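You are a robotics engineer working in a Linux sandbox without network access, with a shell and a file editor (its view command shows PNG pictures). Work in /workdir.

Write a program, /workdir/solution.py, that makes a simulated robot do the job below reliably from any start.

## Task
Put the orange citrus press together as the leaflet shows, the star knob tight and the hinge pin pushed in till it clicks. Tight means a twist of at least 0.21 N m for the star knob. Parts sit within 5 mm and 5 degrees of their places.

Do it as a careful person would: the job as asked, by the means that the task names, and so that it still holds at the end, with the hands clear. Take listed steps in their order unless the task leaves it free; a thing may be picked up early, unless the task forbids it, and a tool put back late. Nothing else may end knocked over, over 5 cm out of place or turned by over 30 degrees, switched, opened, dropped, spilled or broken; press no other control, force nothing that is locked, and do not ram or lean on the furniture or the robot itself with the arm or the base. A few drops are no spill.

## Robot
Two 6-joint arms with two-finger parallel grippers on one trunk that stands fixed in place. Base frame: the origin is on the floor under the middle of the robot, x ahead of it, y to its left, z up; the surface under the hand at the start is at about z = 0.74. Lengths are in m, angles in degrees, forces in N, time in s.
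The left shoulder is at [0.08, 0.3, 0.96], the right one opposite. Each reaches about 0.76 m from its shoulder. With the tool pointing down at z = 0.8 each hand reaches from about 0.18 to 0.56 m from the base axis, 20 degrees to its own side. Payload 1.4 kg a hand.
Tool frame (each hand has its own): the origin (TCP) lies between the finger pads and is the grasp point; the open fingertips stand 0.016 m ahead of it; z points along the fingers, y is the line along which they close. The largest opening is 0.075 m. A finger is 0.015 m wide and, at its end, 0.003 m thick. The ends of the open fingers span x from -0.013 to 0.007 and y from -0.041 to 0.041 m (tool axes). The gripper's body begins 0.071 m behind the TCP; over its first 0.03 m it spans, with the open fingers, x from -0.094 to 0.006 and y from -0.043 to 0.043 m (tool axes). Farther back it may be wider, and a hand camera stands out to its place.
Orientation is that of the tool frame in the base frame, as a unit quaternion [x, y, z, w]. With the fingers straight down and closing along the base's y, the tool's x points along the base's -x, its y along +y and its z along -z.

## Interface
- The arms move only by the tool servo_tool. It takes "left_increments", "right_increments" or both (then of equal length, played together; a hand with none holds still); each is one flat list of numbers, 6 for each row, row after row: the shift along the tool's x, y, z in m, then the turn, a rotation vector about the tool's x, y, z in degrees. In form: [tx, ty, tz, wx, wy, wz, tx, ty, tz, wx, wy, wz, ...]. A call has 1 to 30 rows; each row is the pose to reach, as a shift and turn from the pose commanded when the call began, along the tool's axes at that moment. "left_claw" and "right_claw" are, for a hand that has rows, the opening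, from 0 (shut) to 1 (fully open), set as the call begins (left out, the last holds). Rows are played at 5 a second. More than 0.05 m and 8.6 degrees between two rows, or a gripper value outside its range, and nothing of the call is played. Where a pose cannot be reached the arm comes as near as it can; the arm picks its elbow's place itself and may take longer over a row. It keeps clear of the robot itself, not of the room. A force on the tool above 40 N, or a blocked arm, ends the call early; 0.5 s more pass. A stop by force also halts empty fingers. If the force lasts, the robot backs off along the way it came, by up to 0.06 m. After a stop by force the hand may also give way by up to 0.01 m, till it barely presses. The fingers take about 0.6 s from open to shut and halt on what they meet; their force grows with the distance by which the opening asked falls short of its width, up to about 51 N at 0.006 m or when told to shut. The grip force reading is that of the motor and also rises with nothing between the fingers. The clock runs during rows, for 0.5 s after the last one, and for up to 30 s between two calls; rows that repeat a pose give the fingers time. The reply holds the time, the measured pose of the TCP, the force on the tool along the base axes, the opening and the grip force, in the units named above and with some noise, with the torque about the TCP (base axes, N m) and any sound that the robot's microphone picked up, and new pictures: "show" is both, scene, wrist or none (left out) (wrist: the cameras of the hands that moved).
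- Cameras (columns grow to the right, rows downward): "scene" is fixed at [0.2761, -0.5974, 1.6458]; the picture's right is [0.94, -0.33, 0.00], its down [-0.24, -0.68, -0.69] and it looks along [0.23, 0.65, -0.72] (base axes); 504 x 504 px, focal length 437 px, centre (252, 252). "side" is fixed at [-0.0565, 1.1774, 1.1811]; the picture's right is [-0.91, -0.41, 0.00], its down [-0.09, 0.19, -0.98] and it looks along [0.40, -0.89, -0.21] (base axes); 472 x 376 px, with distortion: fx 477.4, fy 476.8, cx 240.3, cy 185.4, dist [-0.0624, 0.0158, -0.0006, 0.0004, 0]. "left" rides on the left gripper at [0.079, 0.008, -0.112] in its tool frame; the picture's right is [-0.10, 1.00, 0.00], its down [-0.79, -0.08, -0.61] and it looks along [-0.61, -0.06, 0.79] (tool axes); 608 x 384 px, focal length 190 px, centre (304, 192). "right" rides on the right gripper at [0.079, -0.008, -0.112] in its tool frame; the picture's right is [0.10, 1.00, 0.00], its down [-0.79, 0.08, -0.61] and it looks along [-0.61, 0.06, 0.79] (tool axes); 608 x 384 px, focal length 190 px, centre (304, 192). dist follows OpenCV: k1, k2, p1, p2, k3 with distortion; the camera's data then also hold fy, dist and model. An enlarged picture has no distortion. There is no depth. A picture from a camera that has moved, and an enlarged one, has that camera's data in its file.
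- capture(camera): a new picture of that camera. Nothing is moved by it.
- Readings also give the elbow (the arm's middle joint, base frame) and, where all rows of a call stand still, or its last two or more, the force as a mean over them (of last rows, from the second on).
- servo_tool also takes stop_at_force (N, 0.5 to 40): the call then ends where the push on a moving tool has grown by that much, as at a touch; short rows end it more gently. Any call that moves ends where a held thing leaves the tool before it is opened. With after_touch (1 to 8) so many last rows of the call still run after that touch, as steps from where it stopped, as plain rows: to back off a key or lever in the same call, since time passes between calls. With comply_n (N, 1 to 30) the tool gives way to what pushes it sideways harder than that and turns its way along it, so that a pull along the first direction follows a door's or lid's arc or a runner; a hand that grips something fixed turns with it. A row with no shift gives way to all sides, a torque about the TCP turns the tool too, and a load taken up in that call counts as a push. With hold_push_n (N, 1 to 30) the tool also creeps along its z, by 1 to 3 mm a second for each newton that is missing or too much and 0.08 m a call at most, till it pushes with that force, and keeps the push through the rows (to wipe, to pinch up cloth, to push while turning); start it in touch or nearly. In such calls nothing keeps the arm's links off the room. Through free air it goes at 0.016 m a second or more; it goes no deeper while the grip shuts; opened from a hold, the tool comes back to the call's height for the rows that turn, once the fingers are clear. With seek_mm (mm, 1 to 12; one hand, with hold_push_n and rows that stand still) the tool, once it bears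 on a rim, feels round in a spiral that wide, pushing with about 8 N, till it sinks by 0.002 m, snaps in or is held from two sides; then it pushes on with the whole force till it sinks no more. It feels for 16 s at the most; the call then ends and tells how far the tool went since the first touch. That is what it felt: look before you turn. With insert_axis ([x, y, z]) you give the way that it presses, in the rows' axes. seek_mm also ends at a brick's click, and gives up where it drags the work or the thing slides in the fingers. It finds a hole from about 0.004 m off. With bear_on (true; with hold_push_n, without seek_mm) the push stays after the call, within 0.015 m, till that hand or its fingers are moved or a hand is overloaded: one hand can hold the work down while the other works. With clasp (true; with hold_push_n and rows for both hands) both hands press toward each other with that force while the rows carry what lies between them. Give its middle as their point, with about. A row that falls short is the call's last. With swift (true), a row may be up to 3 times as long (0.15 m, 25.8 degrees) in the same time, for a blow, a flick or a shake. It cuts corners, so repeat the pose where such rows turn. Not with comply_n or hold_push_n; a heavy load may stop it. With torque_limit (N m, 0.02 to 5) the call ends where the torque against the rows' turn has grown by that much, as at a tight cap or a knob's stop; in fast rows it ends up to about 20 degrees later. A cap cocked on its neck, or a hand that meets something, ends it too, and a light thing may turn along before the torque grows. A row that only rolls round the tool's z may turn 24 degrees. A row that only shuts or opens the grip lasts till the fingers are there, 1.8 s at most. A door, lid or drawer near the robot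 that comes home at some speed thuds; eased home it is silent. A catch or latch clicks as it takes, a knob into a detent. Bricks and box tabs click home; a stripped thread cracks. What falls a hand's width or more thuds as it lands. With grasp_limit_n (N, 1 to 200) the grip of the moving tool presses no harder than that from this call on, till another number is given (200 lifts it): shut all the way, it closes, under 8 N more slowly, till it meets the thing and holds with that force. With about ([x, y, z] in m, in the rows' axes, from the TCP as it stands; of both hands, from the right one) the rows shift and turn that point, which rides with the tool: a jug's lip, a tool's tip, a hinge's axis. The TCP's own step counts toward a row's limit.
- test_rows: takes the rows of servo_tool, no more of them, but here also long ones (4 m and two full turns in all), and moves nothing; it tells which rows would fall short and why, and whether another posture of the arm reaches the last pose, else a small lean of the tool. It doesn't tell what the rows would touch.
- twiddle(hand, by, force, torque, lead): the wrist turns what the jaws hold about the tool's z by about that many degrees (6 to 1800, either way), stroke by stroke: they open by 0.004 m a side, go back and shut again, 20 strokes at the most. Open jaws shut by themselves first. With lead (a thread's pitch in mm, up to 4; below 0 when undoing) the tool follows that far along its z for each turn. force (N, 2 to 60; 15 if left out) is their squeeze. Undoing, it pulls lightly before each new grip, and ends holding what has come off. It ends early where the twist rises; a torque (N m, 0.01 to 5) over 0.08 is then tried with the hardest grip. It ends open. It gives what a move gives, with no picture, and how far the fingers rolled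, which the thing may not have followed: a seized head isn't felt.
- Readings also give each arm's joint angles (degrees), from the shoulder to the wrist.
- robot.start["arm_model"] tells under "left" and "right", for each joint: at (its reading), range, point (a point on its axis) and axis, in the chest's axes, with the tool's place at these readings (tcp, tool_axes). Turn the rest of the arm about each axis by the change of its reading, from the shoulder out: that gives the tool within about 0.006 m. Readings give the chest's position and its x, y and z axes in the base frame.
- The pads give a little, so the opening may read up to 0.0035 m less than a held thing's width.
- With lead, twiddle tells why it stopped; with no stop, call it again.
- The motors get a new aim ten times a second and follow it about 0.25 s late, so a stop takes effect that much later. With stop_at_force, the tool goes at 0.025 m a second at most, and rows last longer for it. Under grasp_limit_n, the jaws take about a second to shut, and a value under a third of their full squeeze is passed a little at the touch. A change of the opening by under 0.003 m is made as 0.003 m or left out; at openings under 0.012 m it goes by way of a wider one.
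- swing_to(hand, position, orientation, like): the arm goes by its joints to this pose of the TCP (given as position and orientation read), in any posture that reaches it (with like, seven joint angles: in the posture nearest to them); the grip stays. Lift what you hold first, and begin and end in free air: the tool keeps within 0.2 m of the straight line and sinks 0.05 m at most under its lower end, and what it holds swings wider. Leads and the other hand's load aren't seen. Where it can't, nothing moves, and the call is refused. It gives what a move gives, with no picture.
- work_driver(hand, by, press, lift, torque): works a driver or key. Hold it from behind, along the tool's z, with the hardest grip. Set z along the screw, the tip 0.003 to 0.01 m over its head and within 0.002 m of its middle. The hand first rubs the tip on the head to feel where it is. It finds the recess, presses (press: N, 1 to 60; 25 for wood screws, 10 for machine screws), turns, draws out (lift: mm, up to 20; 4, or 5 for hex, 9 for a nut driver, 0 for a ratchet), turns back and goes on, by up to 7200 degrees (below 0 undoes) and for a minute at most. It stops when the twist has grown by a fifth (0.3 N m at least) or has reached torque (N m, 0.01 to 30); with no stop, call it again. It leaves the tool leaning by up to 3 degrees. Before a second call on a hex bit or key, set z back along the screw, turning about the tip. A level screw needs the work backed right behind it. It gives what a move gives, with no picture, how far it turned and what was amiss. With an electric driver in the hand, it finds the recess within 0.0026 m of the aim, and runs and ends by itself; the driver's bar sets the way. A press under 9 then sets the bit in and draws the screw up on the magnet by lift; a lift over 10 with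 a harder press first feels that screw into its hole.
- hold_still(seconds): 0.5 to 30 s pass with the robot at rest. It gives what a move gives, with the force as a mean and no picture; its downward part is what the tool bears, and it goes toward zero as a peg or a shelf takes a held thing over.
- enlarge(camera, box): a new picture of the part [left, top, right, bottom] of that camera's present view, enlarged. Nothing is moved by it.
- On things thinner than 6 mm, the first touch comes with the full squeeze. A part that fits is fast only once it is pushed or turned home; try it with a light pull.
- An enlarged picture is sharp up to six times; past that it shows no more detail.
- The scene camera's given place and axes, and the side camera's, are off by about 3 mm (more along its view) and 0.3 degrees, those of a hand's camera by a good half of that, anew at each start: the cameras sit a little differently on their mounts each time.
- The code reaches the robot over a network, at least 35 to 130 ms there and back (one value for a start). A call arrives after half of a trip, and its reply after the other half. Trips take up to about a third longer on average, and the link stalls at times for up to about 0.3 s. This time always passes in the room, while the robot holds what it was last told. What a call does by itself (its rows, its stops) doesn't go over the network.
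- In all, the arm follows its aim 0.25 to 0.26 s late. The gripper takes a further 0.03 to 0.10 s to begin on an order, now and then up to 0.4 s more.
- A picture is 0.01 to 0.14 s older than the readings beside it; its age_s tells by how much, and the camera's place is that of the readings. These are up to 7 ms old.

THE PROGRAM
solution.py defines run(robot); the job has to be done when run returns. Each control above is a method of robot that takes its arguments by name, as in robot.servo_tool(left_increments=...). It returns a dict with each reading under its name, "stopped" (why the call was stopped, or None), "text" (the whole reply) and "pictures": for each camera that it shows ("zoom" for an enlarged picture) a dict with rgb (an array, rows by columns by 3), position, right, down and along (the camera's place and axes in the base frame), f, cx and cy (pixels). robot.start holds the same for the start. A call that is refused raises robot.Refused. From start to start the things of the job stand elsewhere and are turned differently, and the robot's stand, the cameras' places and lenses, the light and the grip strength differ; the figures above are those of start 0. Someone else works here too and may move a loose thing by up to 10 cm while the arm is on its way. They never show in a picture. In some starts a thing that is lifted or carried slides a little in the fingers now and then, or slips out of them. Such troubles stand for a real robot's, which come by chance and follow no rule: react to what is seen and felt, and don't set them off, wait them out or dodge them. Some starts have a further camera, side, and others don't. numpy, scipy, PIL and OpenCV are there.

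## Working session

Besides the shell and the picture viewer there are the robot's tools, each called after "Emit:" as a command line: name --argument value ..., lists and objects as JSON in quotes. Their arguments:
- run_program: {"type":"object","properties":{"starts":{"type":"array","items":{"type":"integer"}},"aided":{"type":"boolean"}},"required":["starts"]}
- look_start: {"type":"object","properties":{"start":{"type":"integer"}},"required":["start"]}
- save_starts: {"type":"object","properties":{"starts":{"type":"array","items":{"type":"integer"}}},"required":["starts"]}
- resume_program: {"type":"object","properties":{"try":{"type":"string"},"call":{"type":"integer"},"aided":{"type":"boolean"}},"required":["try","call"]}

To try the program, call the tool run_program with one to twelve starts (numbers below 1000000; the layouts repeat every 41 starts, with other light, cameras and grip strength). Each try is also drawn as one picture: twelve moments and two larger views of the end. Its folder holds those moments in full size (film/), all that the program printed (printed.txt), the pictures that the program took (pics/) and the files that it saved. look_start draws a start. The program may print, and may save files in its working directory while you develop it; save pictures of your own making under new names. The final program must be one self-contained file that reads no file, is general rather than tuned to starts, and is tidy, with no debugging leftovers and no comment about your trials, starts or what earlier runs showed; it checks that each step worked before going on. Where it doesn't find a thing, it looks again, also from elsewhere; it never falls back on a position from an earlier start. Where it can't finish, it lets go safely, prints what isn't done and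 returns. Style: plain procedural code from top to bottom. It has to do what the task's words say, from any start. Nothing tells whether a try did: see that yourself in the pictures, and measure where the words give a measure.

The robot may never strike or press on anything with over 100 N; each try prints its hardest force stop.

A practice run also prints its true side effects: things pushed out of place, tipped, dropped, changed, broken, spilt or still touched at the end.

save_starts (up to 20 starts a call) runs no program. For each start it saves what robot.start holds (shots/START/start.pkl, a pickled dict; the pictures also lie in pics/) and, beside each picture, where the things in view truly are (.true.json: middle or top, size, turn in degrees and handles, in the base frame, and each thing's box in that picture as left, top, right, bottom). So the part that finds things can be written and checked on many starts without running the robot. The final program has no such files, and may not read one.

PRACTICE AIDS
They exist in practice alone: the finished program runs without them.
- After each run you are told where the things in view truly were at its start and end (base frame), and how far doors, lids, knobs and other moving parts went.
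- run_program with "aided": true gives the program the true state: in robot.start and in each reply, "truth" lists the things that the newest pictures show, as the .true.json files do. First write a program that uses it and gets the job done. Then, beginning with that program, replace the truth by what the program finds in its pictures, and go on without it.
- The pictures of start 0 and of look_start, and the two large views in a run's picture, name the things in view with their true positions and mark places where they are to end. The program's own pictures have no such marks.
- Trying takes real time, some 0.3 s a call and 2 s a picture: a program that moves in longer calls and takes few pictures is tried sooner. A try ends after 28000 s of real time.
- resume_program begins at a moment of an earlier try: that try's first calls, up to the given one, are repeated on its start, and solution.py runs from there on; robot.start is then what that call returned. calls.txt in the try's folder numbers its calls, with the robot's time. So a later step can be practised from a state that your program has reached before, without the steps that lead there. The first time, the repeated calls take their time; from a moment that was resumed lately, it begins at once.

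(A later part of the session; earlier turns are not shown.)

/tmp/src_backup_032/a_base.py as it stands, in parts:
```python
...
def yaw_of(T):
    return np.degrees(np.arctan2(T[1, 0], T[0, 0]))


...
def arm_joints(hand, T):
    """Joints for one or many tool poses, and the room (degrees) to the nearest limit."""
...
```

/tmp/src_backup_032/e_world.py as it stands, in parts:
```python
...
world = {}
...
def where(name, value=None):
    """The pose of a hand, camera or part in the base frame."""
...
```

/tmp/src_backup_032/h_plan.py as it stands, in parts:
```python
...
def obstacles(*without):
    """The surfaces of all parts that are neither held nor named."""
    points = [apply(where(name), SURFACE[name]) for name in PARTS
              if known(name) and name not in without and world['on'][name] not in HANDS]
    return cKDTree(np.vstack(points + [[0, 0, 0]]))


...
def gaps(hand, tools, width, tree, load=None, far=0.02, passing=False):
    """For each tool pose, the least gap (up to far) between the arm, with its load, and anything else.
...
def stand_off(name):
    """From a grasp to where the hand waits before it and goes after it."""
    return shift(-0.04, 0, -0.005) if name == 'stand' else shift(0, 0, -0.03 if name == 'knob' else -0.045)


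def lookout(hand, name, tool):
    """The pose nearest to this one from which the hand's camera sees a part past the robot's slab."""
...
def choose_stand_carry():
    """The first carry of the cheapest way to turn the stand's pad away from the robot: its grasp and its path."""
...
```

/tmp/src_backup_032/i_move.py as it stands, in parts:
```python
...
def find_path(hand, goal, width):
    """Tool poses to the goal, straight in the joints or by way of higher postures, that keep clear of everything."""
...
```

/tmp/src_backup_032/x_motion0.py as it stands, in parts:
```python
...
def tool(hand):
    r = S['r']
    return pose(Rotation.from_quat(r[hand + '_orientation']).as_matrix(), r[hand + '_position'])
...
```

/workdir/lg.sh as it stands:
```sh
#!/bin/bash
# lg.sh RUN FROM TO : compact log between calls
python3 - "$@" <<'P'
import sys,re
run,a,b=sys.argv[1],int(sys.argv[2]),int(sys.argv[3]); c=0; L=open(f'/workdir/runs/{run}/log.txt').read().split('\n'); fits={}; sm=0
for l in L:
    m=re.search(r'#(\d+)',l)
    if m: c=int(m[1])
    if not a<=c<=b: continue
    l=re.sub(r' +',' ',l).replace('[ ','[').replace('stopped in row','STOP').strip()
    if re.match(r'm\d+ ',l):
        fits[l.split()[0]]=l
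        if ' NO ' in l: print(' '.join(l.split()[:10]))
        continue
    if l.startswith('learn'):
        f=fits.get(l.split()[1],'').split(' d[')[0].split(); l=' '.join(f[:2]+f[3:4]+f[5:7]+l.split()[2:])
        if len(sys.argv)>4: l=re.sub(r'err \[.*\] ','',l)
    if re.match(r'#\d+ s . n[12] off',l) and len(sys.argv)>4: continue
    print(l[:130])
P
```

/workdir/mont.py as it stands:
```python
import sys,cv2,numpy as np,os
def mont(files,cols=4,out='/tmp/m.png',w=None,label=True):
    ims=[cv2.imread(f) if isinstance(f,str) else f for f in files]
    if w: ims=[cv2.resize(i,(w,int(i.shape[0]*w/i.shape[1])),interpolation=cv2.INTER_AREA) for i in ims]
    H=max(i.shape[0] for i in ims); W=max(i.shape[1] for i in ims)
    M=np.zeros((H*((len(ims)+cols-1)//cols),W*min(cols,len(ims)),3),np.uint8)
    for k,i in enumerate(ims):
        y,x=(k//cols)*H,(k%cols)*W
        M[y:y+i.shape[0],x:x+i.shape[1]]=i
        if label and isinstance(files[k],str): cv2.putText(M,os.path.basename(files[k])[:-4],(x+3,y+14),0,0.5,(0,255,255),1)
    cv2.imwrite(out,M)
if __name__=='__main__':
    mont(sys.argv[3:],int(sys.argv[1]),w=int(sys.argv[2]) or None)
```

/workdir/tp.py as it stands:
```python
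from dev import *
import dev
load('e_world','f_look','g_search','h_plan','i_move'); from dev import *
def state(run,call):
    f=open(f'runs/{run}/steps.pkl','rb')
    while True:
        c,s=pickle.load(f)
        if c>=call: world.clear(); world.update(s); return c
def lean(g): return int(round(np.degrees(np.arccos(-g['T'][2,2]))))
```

View /tmp/m.png

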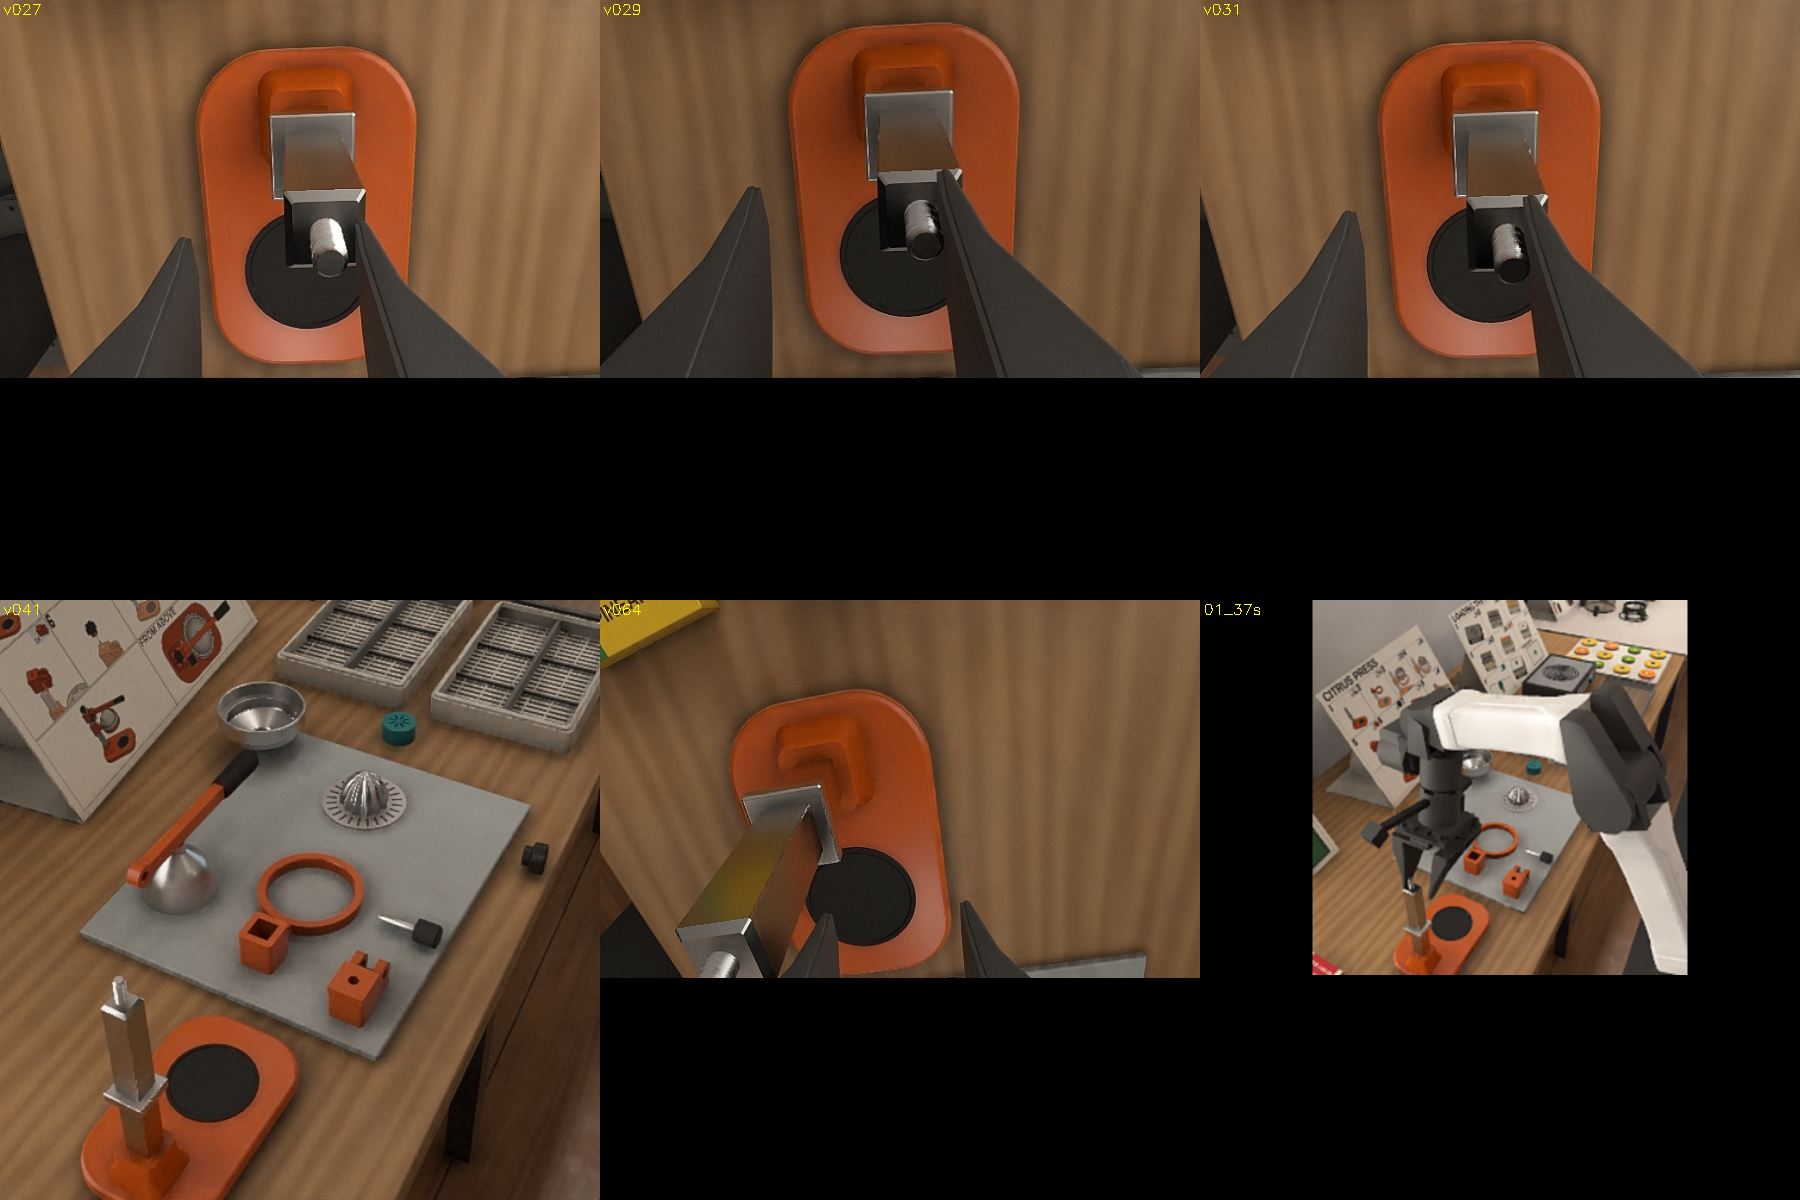

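```bash
cd /workdir && ./lg.sh 033_start176 40 150 | grep -v "^#\|^err" | grep -v "ring\|lever\|head\|funnel\|cone\|pin\|knob" | cut -c1-110 | head -90
```

```text
find(scene . stand . 0.6) #41
m43 #43 s stand NO sc0.15 ev-1 su1 co0.81 len1202
m44 #44 s stand NO sc0.21 ev7 su1 co0.67 len1296
m45 #44 s stand NO sc0.16 ev2 su0 co0.75 len1308
m46 #44 s stand NO sc0.17 ev2 su0 co0.73 len1303
m47 #45 s stand NO sc0.04 ev-17 su1 co0.33 len940
m48 #46 s stand NO sc0.05 ev-18 su2 co0.40 len1096
find(left . stand . 0.3) #48
m50 #50 l stand NO sc0.20 ev7 su1 co0.62 len1125
m51 #51 l stand NO sc0.22 ev9 su1 co0.74 len542
m52 #52 l stand NO sc0.06 ev-13 su1 co0.15 len513
m53 #53 l stand NO sc0.08 ev-15 su4 co0.37 len1088
m54 #52 l stand NO sc0.03 ev-19 su0 co0.33 len1077
m55 #53 l stand NO sc0.04 ev-17 su1 co0.39 len1176
find(right . stand . 0.3) #56
m57 #58 r stand NO sc0.10 ev-8 su1 co0.67 len883
m58 #57 r stand NO sc0.13 ev-5 su3 co0.64 len1148
m59 #58 r stand NO sc0.13 ev-7 su4 co0.72 len1058
m60 #59 r stand NO sc0.07 ev-13 su1 co0.43 len714
m61 #57 r stand NO sc0.24 ev8 su1 co0.61 len365
m62 #60 r stand NO sc0.09 ev-8 su0 co0.45 len465
m56 #57 stand sc0.65 ev59 err [40.6 25.3 -0.2]
next_step() #61
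move_stand() #61
take(left stand lean0 w20) #61
m63 #64 l stand NO sc0.03 ev-19 su1 co0.24 len957
m64 #64 l stand~ NO sc0.03 ev-18 su1 co0.20 len955
TROUBLE the stand is not where it was
recover() #64
look_below(left) #66
next_step() #66
find(scene . stand . 0.6) #70
m66 #72 s stand NO sc0.14 ev-2 su1 co0.82 len1184
m67 #73 s stand NO sc0.21 ev7 su1 co0.67 len1293
m68 #73 s stand NO sc0.16 ev2 su0 co0.75 len1306
m69 #73 s stand NO sc0.17 ev2 su0 co0.73 len1289
m70 #74 s stand NO sc0.02 ev-21 su2 co0.33 len912
m71 #74 s stand NO sc0.06 ev-13 su0 co0.34 len1030
find(left . stand . 0.3) #76
m73 #78 l stand NO sc0.19 ev5 su1 co0.67 len1108
m74 #79 l stand NO sc0.23 ev7 su3 co0.70 len510
m75 #80 l stand NO sc0.22 ev9 su1 co0.71 len1132
m76 #81 l stand NO sc0.07 ev-14 su2 co0.29 len1066
m77 #82 l stand NO sc0.06 ev-13 su0 co0.23 len530
m78 #82 l stand NO sc0.02 ev-20 su0 co0.35 len1091
find(right . stand . 0.3) #85
m80 #87 r stand NO sc0.12 ev-6 su1 co0.70 len948
m81 #87 r stand NO sc0.16 ev1 su1 co0.71 len1109
m83 #88 r stand NO sc0.08 ev-11 su1 co0.30 len996
m84 #89 r stand NO sc0.05 ev-8 su0 co0.30 len327
m85 #90 r stand NO sc0.10 ev-8 su3 co0.57 len390
m79 #86 stand sc0.67 ev77 err [38. 24.4 -0.1]
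next_step() #91
move_stand() #91
take(left stand lean0 w20) #91
m86 #94 l stand NO sc0.04 ev-18 su1 co0.27 len940
m87 #94 l stand~ NO sc0.04 ev-17 su1 co0.18 len948
TROUBLE the stand is not where it was
recover() #94
look_below(left) #96
next_step() #96
find(scene . stand . 0.6) #100
m89 #102 s stand NO sc0.14 ev-3 su1 co0.82 len1192
m90 #103 s stand NO sc0.21 ev7 su1 co0.67 len1296
m91 #103 s stand NO sc0.17 ev3 su0 co0.75 len1306
m92 #103 s stand NO sc0.17 ev2 su0 co0.73 len1288
m93 #104 s stand NO sc0.06 ev-13 su0 co0.34 len1028
m94 #105 s stand NO sc0.08 ev-12 su1 co0.37 len1099
find(left . stand . 0.3) #107
m96 #109 l stand NO sc0.19 ev5 su1 co0.64 len1123
m97 #110 l stand NO sc0.22 ev7 su2 co0.73 len542
m98 #111 l stand NO sc0.05 ev-15 su1 co0.40 len1009
m99 #112 l stand NO sc0.03 ev-20 su2 co0.33 len1068
m100 #113 l stand NO sc0.06 ev-13 su0 co0.36 len553
m101 #114 l stand NO sc0.02 ev-20 su1 co0.12 len956
find(right . stand . 0.3) #117
m103 #119 r stand NO sc0.16 ev0 su1 co0.72 len1011
m104 #120 r stand NO sc0.08 ev-11 su0 co0.32 len998
m105 #121 r stand NO sc0.05 ev-17 su2 co0.39 len948
m106 #122 r stand NO sc0.07 ev-6 su1 co0.10 len301
m107 #123 r stand NO sc0.07 ev-9 su1 co0.53 len434
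m108 #121 r stand NO sc0.11 ev-6 su1 co0.37 len1076
m102 #118 stand sc0.68 ev78 err [39.3 25.5 -0.1]
next_step() #124
move_stand() #124
take(left stand lean0 w20) #124
m109 #127 l stand NO sc0.04 ev-17 su1 co0.26 len972
m110 #127 l stand~ NO sc0.04 ev-16 su0 co0.22 len965
TROUBLE the stand is not where it was
recover() #127
```

```bash
cd /workdir && ./lg.sh 033_start178 55 90 | cut -c1-120 | head -50
```

```text
m77 #55 stand sc0.68 ev79 err [-2. -4.2 0.3]
drag [-0.1 1.2 0.3] [-0.1 0.3 0.3]
#56 s l n1 on off [0. 1.1 1.1] 0.4 F[6 2 4] tq0.13 w19.8
m79 #57 stand sc0.68 ev80 err [-2. -4.3 0.4]
drag [0.1 -0. 0.4] [-0.1 0.3 -0. ]
#58 s l n3 on w=40 200 off [-0.1 0.5 0.5] 0.6 F[2 0 1] tq-0.04 w40.0
#59 s l n5 off [1.8 -0.3 0.6] 0.5 F[-2 2 -1] tq-0.01 w40.0
m81 #60 stand sc0.64 ev73 err [-3.4 -5.2 -0. ]
next_step() #60
move_stand() #60
take(left stand lean0 w20) #60
#61 s l n16 w=40 off [-2.7 0.2 -0.5] 0.4 F[1 -2 2] tq0.02 w40.0
#62 s l n15 on w=40 off [39.7 -11.8 30.7] 14.1 F[6 0 -1] tq-0.01 w40.3 STOP 15 (left hand): the force on the tool passed
TROUBLE the left arm was stopped on its way
recover() #62
#63 s l n3 on w=40 200 off [0.1 0. 0. ] 0.0 F[5 -1 -2] tq-0.03 w40.3
#64 s l n6 off [-16.6 3.5 -4.5] 4.9 F[0 0 -1] tq0.02 w40.0
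look_below(left) #64
next_step() #64
move_stand() #64
take(left stand lean0 w20) #64
#65 s l n5 w=40 off [-0.5 -0.1 0.9] 0.5 F[1 0 0] tq0.00 w40.0
m83 #66 l stand NO sc0.01 ev-21 su0 co0.18 len948
m84 #66 l stand~ NO sc0.03 ev-18 su1 co0.07 len937
TROUBLE the stand is not where it was
recover() #66
#67 s l n3 on w=40 200 off [-0.6 -0.1 0.8] 0.5 F[-1 0 1] tq0.01 w40.0
#68 s l n6 off [0.1 0.7 -1.5] 0.1 F[0 -1 -1] tq0.01 w40.0
look_below(left) #68
next_step() #68
survey(ring) #68
#69 s l n19 off [1. -2. 1.9] 0.4 F[-1 1 2] tq0.01 w40.0
find(scene . stand . 0.6) #71
m86 #73 s stand NO sc0.14 ev-2 su1 co0.67 len1280
m87 #73 s stand NO sc0.16 ev0 su0 co0.66 len1243
m88 #74 s stand NO sc0.09 ev-12 su2 co0.39 len1275
m89 #75 s stand NO sc0.10 ev-8 su0 co0.24 len1275
m90 #76 s stand NO sc0.05 ev-18 su3 co0.23 len975
m91 #77 s stand NO sc0.06 ev-14 su1 co0.34 len1202
#78 s l n27 off [-2.9 1.1 1.3] 0.2 F[-2 2 -3] tq-0.02 w40.0
find(left . stand . 0.3) #79
m93 #81 l stand NO sc0.04 ev-17 su0 co0.62 len1319
m94 #82 l stand NO sc0.16 ev-4 su4 co0.12 len227
m95 #83 l stand NO sc0.04 ev-17 su1 co0.50 len1125
m96 #84 l stand NO sc0.08 ev-11 su0 co0.37 len1199
m97 #82 l stand NO sc0.31 ev-5 su9 co0.22 len143
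m98 #85 l stand NO sc0.06 ev-15 su1 co0.20 len1112
m92 #80 stand sc0.74 ev72 err [3.8 -0.9 -0.1]
#86 s l n26 off [-0.4 0.4 1.2] 0.4 F[0 2 0] tq0.01 w40.0
next_step() #86
```

```bash
cd /workdir && ls runs/033_start178/film | tr '\n' ' '; sed -n 58,68p runs/033_start178/calls.txt | tr '\n' ';'; python3 - <<'P'
from tp import *
for c in (60,64,86):
    state('033_start178',c); print(c, where('stand')[:3,3], yaw_of(where('stand')), where('left')[:3,3], world['joints']['left'], np.degrees(world['value']['left joints']))
state('033_start178',60)
g,path=choose_stand_carry(); tool=where('stand')@g['T']@stand_off('stand'); print(tool[:3,3], arm_joints('left',tool))
p=find_path('left',lookout('left','stand',tool),0.04)
for T in p[::3]: print(T[:3,3], arm_joints('left',T)[0].round(0), gaps('left',T[None],0.04,obstacles(),far=0.06,passing=True))
P
python3 mont.py 3 600 runs/033_start178/v060.jpg runs/033_start178/v066.jpg runs/033_start178/v080.jpg runs/033_start178/film/0[123]_*.png
```

```text
00_0s.png 01_42s.png 02_66s.png 03_105s.png 04_148s.png 05_186s.png 06_261s.png 07_333s.png 08_467s.png 09_651s.png 10_728s.png 11_850s.png 58 64.0 s servo_tool;59 65.6 s servo_tool;60 65.7 s enlarge;61 71.7 s servo_tool;62 75.3 s servo_tool;63 76.5 s servo_tool;64 78.2 s servo_tool;65 80.1 s servo_tool;66 80.2 s enlarge;67 81.5 s servo_tool;68 83.3 s servo_tool;60 [0.275 0.155 0.74 ] 60.772555195551966 [0.26  0.124 0.934] [-45.036  -0.871 115.282  61.972   8.141  72.096] [ 0.565 -0.074 -0.325  0.843  1.386  2.682]
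64 [0.275 0.155 0.74 ] 60.772555195551966 [0.317 0.18  1.002] [-17.27   -4.26  104.216  70.321  -1.794 -79.459] [ 0.565 -0.074 -0.325  0.843  1.386  2.682]
86 [0.357 0.172 0.74 ] 34.97186565301895 [-0.057  0.466  0.994] [124.742 -10.184 110.438  73.94   -1.115  -2.636] [ 0.531 -0.036 -0.449  0.969  1.385  2.663]
[0.293 0.188 0.927] (array([-16.159,  -0.055, 116.759,  63.313,   0.023, -76.932]), np.float64(24.68680711778626))
[0.253 0.123 0.941] [-45.  -2. 114.  64.  11.  71.] [0.023]
[0.233 0.119 0.963] [-45.  -6. 113.  67.  15.  60.] [0.035]
[0.21  0.116 0.985] [-46. -10. 112.  69.  18.  50.] [0.054]
[0.196 0.118 1.001] [-45. -13. 111.  71.  20.  39.] [0.06]
[0.205 0.126 1.005] [-42. -14. 111.  70.  18.  27.] [0.056]
[0.213 0.133 1.008] [-39. -15. 111.  69.  16.  15.] [0.051]
[0.222 0.139 1.012] [-36. -16. 111.  68.  13.   3.] [0.047]
[0.232 0.144 1.016] [-33. -17. 111.  67.  11.  -8.] [0.044]
[0.244 0.149 1.021] [-30. -18. 111.  66.   9. -20.] [0.046]
[0.257 0.155 1.026] [-26. -19. 111.  65.   7. -32.] [0.05]
[0.272 0.162 1.032] [-23. -19. 111.  64.   4. -43.] [0.053]
[0.288 0.171 1.038] [-20. -20. 111.  63.   2. -55.] [0.06]
[0.301 0.179 1.032] [-18. -19. 112.  62.   1. -64.] [0.058]
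[0.303 0.18  1.   ] [-17. -13. 113.  62.   0. -68.] [0.035]
[0.301 0.182 0.968] [-17.  -8. 115.  63.   0. -72.] [0.025]
[0.296 0.186 0.937] [-16.  -2. 116.  63.   0. -76.] [0.022]
```

View /tmp/m.png

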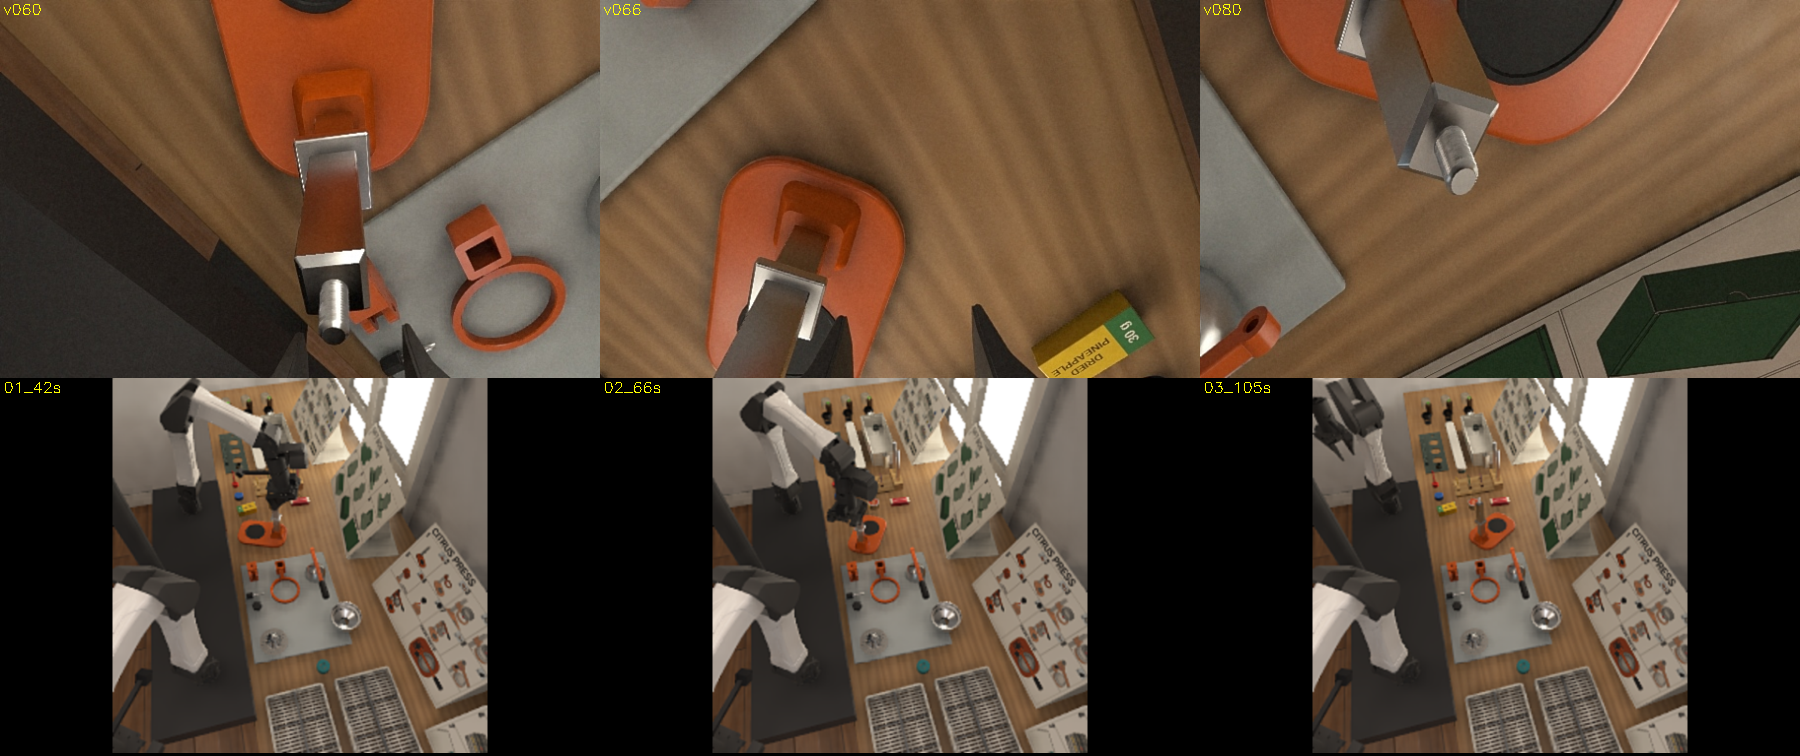

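```bash
cd /workdir && ./lg.sh 033_start228 213 290 | grep -v "NO sc0.[012]" | cut -c1-130 | head -70
```

```text
m216 #213 head sc0.71 ev18 err [6. -1.7 -0.6] off -0.8 0.6 0.6
m218 #213 ring sc0.47 ev8 err [5.7 -2.7 0.2] off 0.8 0.5 1.0
m219 #213 stand sc0.71 ev36 err [5.7 -2.6 0.4]
leave(left head) #213
#214 s l n1 on off [0.2 0.2 -0.1] 0.5 F[-3 1 3] tq0.05 w32.5
#215 s l n3 on w=44 200 off [-0.1 -0.1 0.2] 0.5 F[1 0 0] tq0.00 w44.5
#216 s l n6 off [1.9 -0.7 -1.5] 0.4 F[-1 1 -1] tq-0.04 w44.5
m220 #217 ring sc0.51 ev13 err [5.7 -2.8 0.3] off 0.9 0.4 1.0
m221 #217 stand sc0.77 ev45 err [5.8 -2.8 0.4]
m222 #217 head sc0.67 ev27 err [5.7 -2.1 0.3] off 0.2 0.7 1.5
next_step() #217
take(right knob lean120 w30) #217
#218 s l n21 off [-0.7 -0.9 -0.4] 0.4 F[-3 2 1] tq-0.02 w44.5
#219 s r n22 w=50 off [-0.4 -0.8 2.5] 0.6 F[0 1 2] tq0.06 w50.1
m224 #220 r knob NO sc0.60 ev0 su9 co0.87 len86
m225 #220 knob~ sc0.60 ev7 err [1.2 -3.2 4.3]
#221 s r n3 off [1.6 0.7 -2.2] 0.4 F[-3 0 1] tq0.04 w50.1
m226 #222 knob sc0.69 ev13 err [1.4 -3.3 4.5]
#223 s r n5 off [-2. -2. 0.8] 0.9 F[3 0 -2] tq0.04 w50.1
#224 s r n5 16 off [1. 1.5 0.4] 0.3 F[-1 -1 2] tq0.06 w50.1
#225 s r n1 off [0. 0.2 -0.2] 0.3 F[0 -1 2] tq-0.02 w50.1
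#226 s r n3 on w=0 200 off [-12.7 -1.4 13.5] 4.8 F[1 0 2] tq0.00 w0.0 STOP 2 (right hand): the held thing left the tool; the comma
#227 s r n3 on w=50 200 off [3.3 -17.5 2. ] 5.4 F[7 -8 4] tq-0.20 w49.8
#228 s r n5 off [-1.1 14.4 -2.5] 4.4 F[0 1 -1] tq0.00 w50.4
TROUBLE the star knob is not where it was
recover() #228
#229 s r n3 on w=50 200 off [-1. 14.6 -2.4] 4.6 F[2 0 -2] tq0.07 w50.4
#230 s r n6 off [-0. -1.2 -1. ] 0.3 F[1 0 -2] tq0.04 w50.4
look_below(right) #230
find(right . knob . 0.45) #231
m228 #232 r knob NO sc0.64 ev4 su1 co0.64 len37
m230 #232 r knob NO sc0.53 ev1 su2 co0.96 len33
m233 #232 r knob NO sc0.41 ev1 su1 co0.77 len39
m234 #232 r knob NO sc0.46 ev2 su1 co0.57 len41
m236 #232 r knob NO sc0.59 ev0 su4 co0.69 len38
m240 #232 r knob NO sc0.43 ev-3 su5 co0.98 len36
m247 #232 r knob NO sc0.46 ev2 su1 co0.88 len40
m249 #232 r knob NO sc0.43 ev1 su2 co0.97 len38
next_step() #233
survey(knob) #233
#234 s r n22 off [-1.1 2.2 1.1] 0.7 F[0 0 -2] tq-0.04 w50.4
m252 #237 s knob~ NO sc0.31 ev3 su1 co0.21 len105
find(scene . knob . 0.6) #237
m253 #238 s knob NO sc0.53 ev4 su2 co0.78 len54
m256 #239 s knob NO sc0.36 ev-0 su2 co0.00 len43
m261 #238 s knob NO sc0.38 ev2 su2 co0.92 len54
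m266 #239 s knob NO sc0.47 ev-0 su2 co0.00 len38
m275 #240 s knob NO sc0.36 ev4 su2 co0.90 len99
cpu 3.3s
find(scene . knob . 0.6) #241
m281 #242 s knob NO sc0.49 ev3 su2 co0.94 len57
m283 #243 s knob NO sc0.34 ev-1 su3 co0.95 len45
m284 #243 s knob NO sc0.60 ev1 su2 co0.00 len48
m286 #242 s knob NO sc0.32 ev2 su0 co0.89 len52
m294 #244 s knob NO sc0.32 ev4 su1 co0.88 len105
m297 #244 s knob NO sc0.36 ev1 su4 co0.90 len100
cpu 3.5s
#246 s l n26 off [-2.5 -0.7 -0.8] 0.3 F[-2 2 -4] tq0.03 w44.5
m301 #248 l knob~ NO sc0.32 ev-6 su9 co0.05 len59
find(left . knob . 0.3) #248
m302 #249 l knob NO sc0.43 ev0 su2 co1.00 len40
m305 #249 l knob NO sc0.63 ev1 su2 co1.00 len31
m306 #249 l knob NO sc0.46 ev2 su0 co0.80 len32
m309 #249 l knob NO sc0.76 ev-3 su9 co1.00 len36
m310 #249 l knob NO sc0.40 ev-0 su2 co0.65 len29
m312 #249 l knob NO sc0.74 ev3 su2 co1.00 len36
m313 #249 l knob NO sc0.61 ev1 su3 co1.00 len34
m315 #249 l knob NO sc0.61 ev3 su1 co1.00 len33
m316 #249 l knob NO sc0.62 ev4 su0 co1.00 len36
m317 #249 l knob NO sc0.52 ev3 su0 co1.00 len29
```

```bash
cd /workdir && ./lg.sh 033_start195 250 310 | grep -v "NO sc0.[012]" | cut -c1-130 | head -60
```

```text
#250 s l n7 14 off [0.2 -0.2 -0.1] 0.3 F[2 0 0] tq-0.03 w32.4
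m256 #251 head sc0.66 ev15 err [4.8 -0.4 -0.2] off 18.8 0.0 0.2
m258 #251 ring sc0.56 ev13 err [4.4 -0.9 0.8] off 1.2 0.4 1.1
m259 #251 stand sc0.72 ev44 err [3.9 0.3 0.6]
lower(left head .) #251
#252 s l n7 14 off [0.5 -0.5 0.9] 0.4 F[0 0 0] tq-0.08 w32.4
m260 #253 head sc0.60 ev12 err [4.3 -1.2 -0.2] off -0.2 1.2 0.8
m262 #253 ring sc0.58 ev8 err [4.4 -1. 0.8] off 1.2 0.4 1.1
m263 #253 stand sc0.70 ev37 err [3.9 0.2 0.6]
leave(left head) #253
#254 s l n1 on off [0.3 -0.3 -0.3] 0.2 F[-4 1 -2] tq-0.01 w32.4
#255 s l n3 on w=44 200 off [0.4 -0. -0.3] 0.2 F[-1 0 0] tq0.02 w44.4
#256 s l n6 off [0.6 0.7 -1.5] 0.2 F[0 0 -2] tq0.04 w44.4
m264 #257 ring sc0.48 ev9 err [4.3 -0.9 0.7] off 1.1 0.4 1.1
m265 #257 stand sc0.74 ev51 err [3.9 0.2 0.5]
m266 #257 head sc0.62 ev24 err [3.8 -0.8 1.1] off 0.3 0.2 0.6
next_step() #257
survey(knob) #257
#258 s l n21 off [-1.3 -2.4 -0.3] 0.4 F[1 -1 -1] tq0.04 w44.4
find(scene . knob . 0.3) #260
m274 #263 s knob NO sc0.95 ev2 su2 co0.00 len19
m282 #262 s knob NO sc0.31 ev-4 su8 co1.00 len98
cpu 3.6s
find(scene . knob . 0.45) #263
m293 #265 s knob NO sc0.92 ev3 su3 co0.21 len29
m299 #264 s knob NO sc0.34 ev4 su1 co0.94 len106
m305 #265 s knob NO sc0.30 ev1 su1 co0.30 len46
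m314 #265 s knob NO sc0.91 ev0 su5 co0.37 len38
m315 #268 s knob NO sc0.36 ev1 su4 co0.95 len107
cpu 3.5s
#269 s l n26 off [-0.7 1. -2.8] 0.4 F[-2 2 -3] tq-0.03 w44.4
find(left . knob . 0.3) #270
m322 #271 l knob NO sc0.33 ev1 su4 co0.90 len115
m332 #271 l knob NO sc0.37 ev2 su4 co0.93 len115
m333 #271 l knob NO sc0.37 ev2 su4 co0.94 len115
m334 #271 l knob NO sc0.36 ev3 su3 co0.93 len117
m316 #271 knob sc0.64 ev13 err [0. 1.3 3.2]
cpu 3.5s
#272 s l n26 off [0.7 -1.3 1.3] 0.4 F[1 0 0] tq-0.02 w44.4
next_step() #272
take(left knob lean150 w32) #272
#273 s l n22 w=52 off [-0.3 -1.6 -1.3] 0.6 F[-3 0 -2] tq0.04 w51.4
#274 s l n21 on w=52 off [0. -1.2 -0.6] 0.4 F[0 0 2] tq0.01 w51.4
m340 #275 knob sc0.75 ev10 err [3.5 -2.3 3.2]
#276 s l n1 off [-2.3 0.8 -2.7] 0.5 F[0 1 -1] tq0.00 w51.4
m342 #277 knob sc0.75 ev14 err [3.6 -2.4 3.4]
#278 s l n5 16 off [-0.1 -0.5 2.4] 0.3 F[0 0 1] tq0.03 w51.4
#279 s l n2 off [-0.1 0.2 0.1] 0.3 F[-2 1 1] tq0.00 w51.4
#280 s l n3 on w=0 200 off [0.2 0.7 0.1] 0.3 F[-2 1 1] tq0.02 w26.7
#281 s l n1 on off [0.1 0. -0. ] 0.0 F[-2 2 0] tq0.02 w26.7
#282 s l n5 off [-0.1 0.4 -2.7] 0.2 F[0 -1 -3] tq0.01 w26.7
m344 #283 knob sc0.82 ev11 err [4.6 -1.6 2.8]
put_down(left knob . .) #283
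#284 s l n21 off [53.4 149.4 41.9] 78.7 F[1 0 -1] tq0.00 w0.0 STOP 6 (left hand): the held thing left the tool; the commanded pose
TROUBLE the left arm was stopped on its way
recover() #284
#285 s l n3 on w=20 200 off [0.1 0.2 -0.1] 0.0 F[1 0 -1] tq0.03 w20.0
#286 s l n6 off [0.3 -1.8 -1.7] 0.2 F[0 0 -2] tq-0.04 w20.0
look_below(left) #286
find(left . knob . 0.45) #287
```

```bash
cd /workdir && ./lg.sh 033_start228 250 345 | grep -v " NO " | cut -c1-130 | head -40; ./lg.sh 033_start228 252 257 | cut -c1-130 | head; ./lg.sh 033_start195 286 367 | grep -v " NO " | cut -c1-130 | head -30; python3 rep.py 033_start228 225 226; cp /tmp/m.png /tmp/m1.png;  python3 mont.py 3 600 runs/033_start228/v22[02].jpg runs/033_start228/v23[12].jpg runs/033_start228/v25[456].jpg  runs/033_start195/v28[37].jpg runs/033_start195/v288.jpg
```

```text
err [372.8 -36.3 2.2]
#252 s l n26 off [1.1 -0.2 0.3] 0.3 F[0 3 2] tq0.05 w44.5
next_step() #252
take(right knob lean70 w30) #252
#253 s r n15 w=50 off [-1.6 4.2 -0.9] 0.8 F[-4 3 -1] tq0.04 w50.4
#254 s r n14 on w=50 off [-2.6 2.4 1.5] 0.6 F[-3 0 1] tq-0.01 w50.4
TROUBLE the star knob is not where it was
recover() #255
#256 s r n3 on w=50 200 off [-2.3 2.5 0.7] 0.6 F[-4 -1 1] tq-0.01 w50.4
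#257 s r n6 off [0.8 1. -4. ] 0.3 F[4 1 -1] tq-0.03 w50.4
look_below(right) #257
find(right . knob . 0.45) #258
next_step() #259
survey(knob) #259
#260 s r n14 off [-0.5 -0.5 4.7] 0.5 F[5 -4 1] tq-0.03 w50.4
#261 s r n14 on off [-0.6 -0.4 1.8] 0.2 F[-1 -2 2] tq0.02 w50.4
find(scene . knob . 0.6) #264
cpu 3.3s
find(scene . knob . 0.6) #268
cpu 3.6s
#273 s l n26 off [-0.1 0.3 -0.6] 0.3 F[-4 3 -4] tq0.04 w44.5
find(left . knob . 0.3) #275
m408 #276 knob sc0.77 ev5 err [372.9 -37.1 1.3]
#281 s l n26 off [0.4 0.6 0.3] 0.2 F[-1 2 1] tq-0.03 w44.5
next_step() #281
take(right knob lean70 w30) #281
#282 s r n15 w=50 off [-0.8 1.8 1.9] 0.2 F[-4 3 0] tq0.01 w50.4
#283 s r n14 on w=50 off [0.3 1.1 2. ] 0.2 F[0 0 2] tq-0.01 w50.4
TROUBLE the star knob is not where it was
recover() #284
#285 s r n3 on w=50 200 off [0.2 1.4 2.1] 0.1 F[0 0 2] tq-0.02 w50.4
#286 s r n6 off [-0.6 -0.5 -4.1] 0.1 F[0 0 -2] tq-0.03 w50.4
look_below(right) #286
find(right . knob . 0.45) #287
next_step() #288
survey(knob) #288
#289 s r n14 off [2.3 -2. 1.5] 0.6 F[4 -3 0] tq0.01 w50.4
#290 s r n14 on off [-0. -3.3 2.6] 0.2 F[-2 -4 2] tq-0.01 w50.4
find(scene . knob . 0.6) #293
cpu 3.3s
#252 s l n26 off [1.1 -0.2 0.3] 0.3 F[0 3 2] tq0.05 w44.5
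next_step() #252
take(right knob lean70 w30) #252
#253 s r n15 w=50 off [-1.6 4.2 -0.9] 0.8 F[-4 3 -1] tq0.04 w50.4
#254 s r n14 on w=50 off [-2.6 2.4 1.5] 0.6 F[-3 0 1] tq-0.01 w50.4
m326 #255 r knob NO sc0.00 ev-4 su0 co0.00 len102
m327 #255 r knob~ NO sc0.00 ev-4 su0 co0.00 len102
TROUBLE the star knob is not where it was
recover() #255
#256 s r n3 on w=50 200 off [-2.3 2.5 0.7] 0.6 F[-4 -1 1] tq-0.01 w50.4
#286 s l n6 off [0.3 -1.8 -1.7] 0.2 F[0 0 -2] tq-0.04 w20.0
look_below(left) #286
find(left . knob . 0.45) #287
cpu 4.0s
next_step() #288
survey(knob) #288
#289 s l n20 off [-1.8 1.1 -0.4] 0.2 F[2 2 1] tq-0.02 w20.0
#290 s l n19 on off [-2.5 -1.3 -0.5] 0.4 F[2 -1 0] tq0.04 w20.0
find(scene . knob . 0.6) #293
cpu 3.4s
find(scene . knob . 0.6) #296
cpu 3.2s
#301 s l n26 off [-1.3 -3.2 1.8] 0.5 F[-3 4 -3] tq-0.05 w20.0
find(left . knob . 0.3) #303
m420 #304 knob sc0.61 ev12 err [1.4 -0.4 -2. ]
cpu 3.5s
#305 s l n26 off [-2.4 1.6 0.6] 0.4 F[-1 1 2] tq0.05 w20.0
next_step() #305
TROUBLE no hand can take the star knob and bring it on
recover() #305
next_step() #305
survey(knob) #305
find(scene . knob . 0.6) #308
cpu 3.2s
find(scene . knob . 0.6) #312
cpu 3.1s
#317 s l n26 off [2.6 0.9 -2.5] 0.3 F[0 0 0] tq-0.03 w20.0
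find(left . knob . 0.3) #319
m497 #320 knob sc0.63 ev13 err [1.1 0.8 -1.5]
cpu 4.0s
033_start228 225 knob sc0.61 ev7 su3 co0.79 len85 [2.9 8.6 0.2] [-2.2  2.5 -0.2]
033_start228 226 knob sc0.69 ev13 su1 co0.80 len103 [ 0.4 -0.3 -0.3] [-0.1 -0.   0.2]
```

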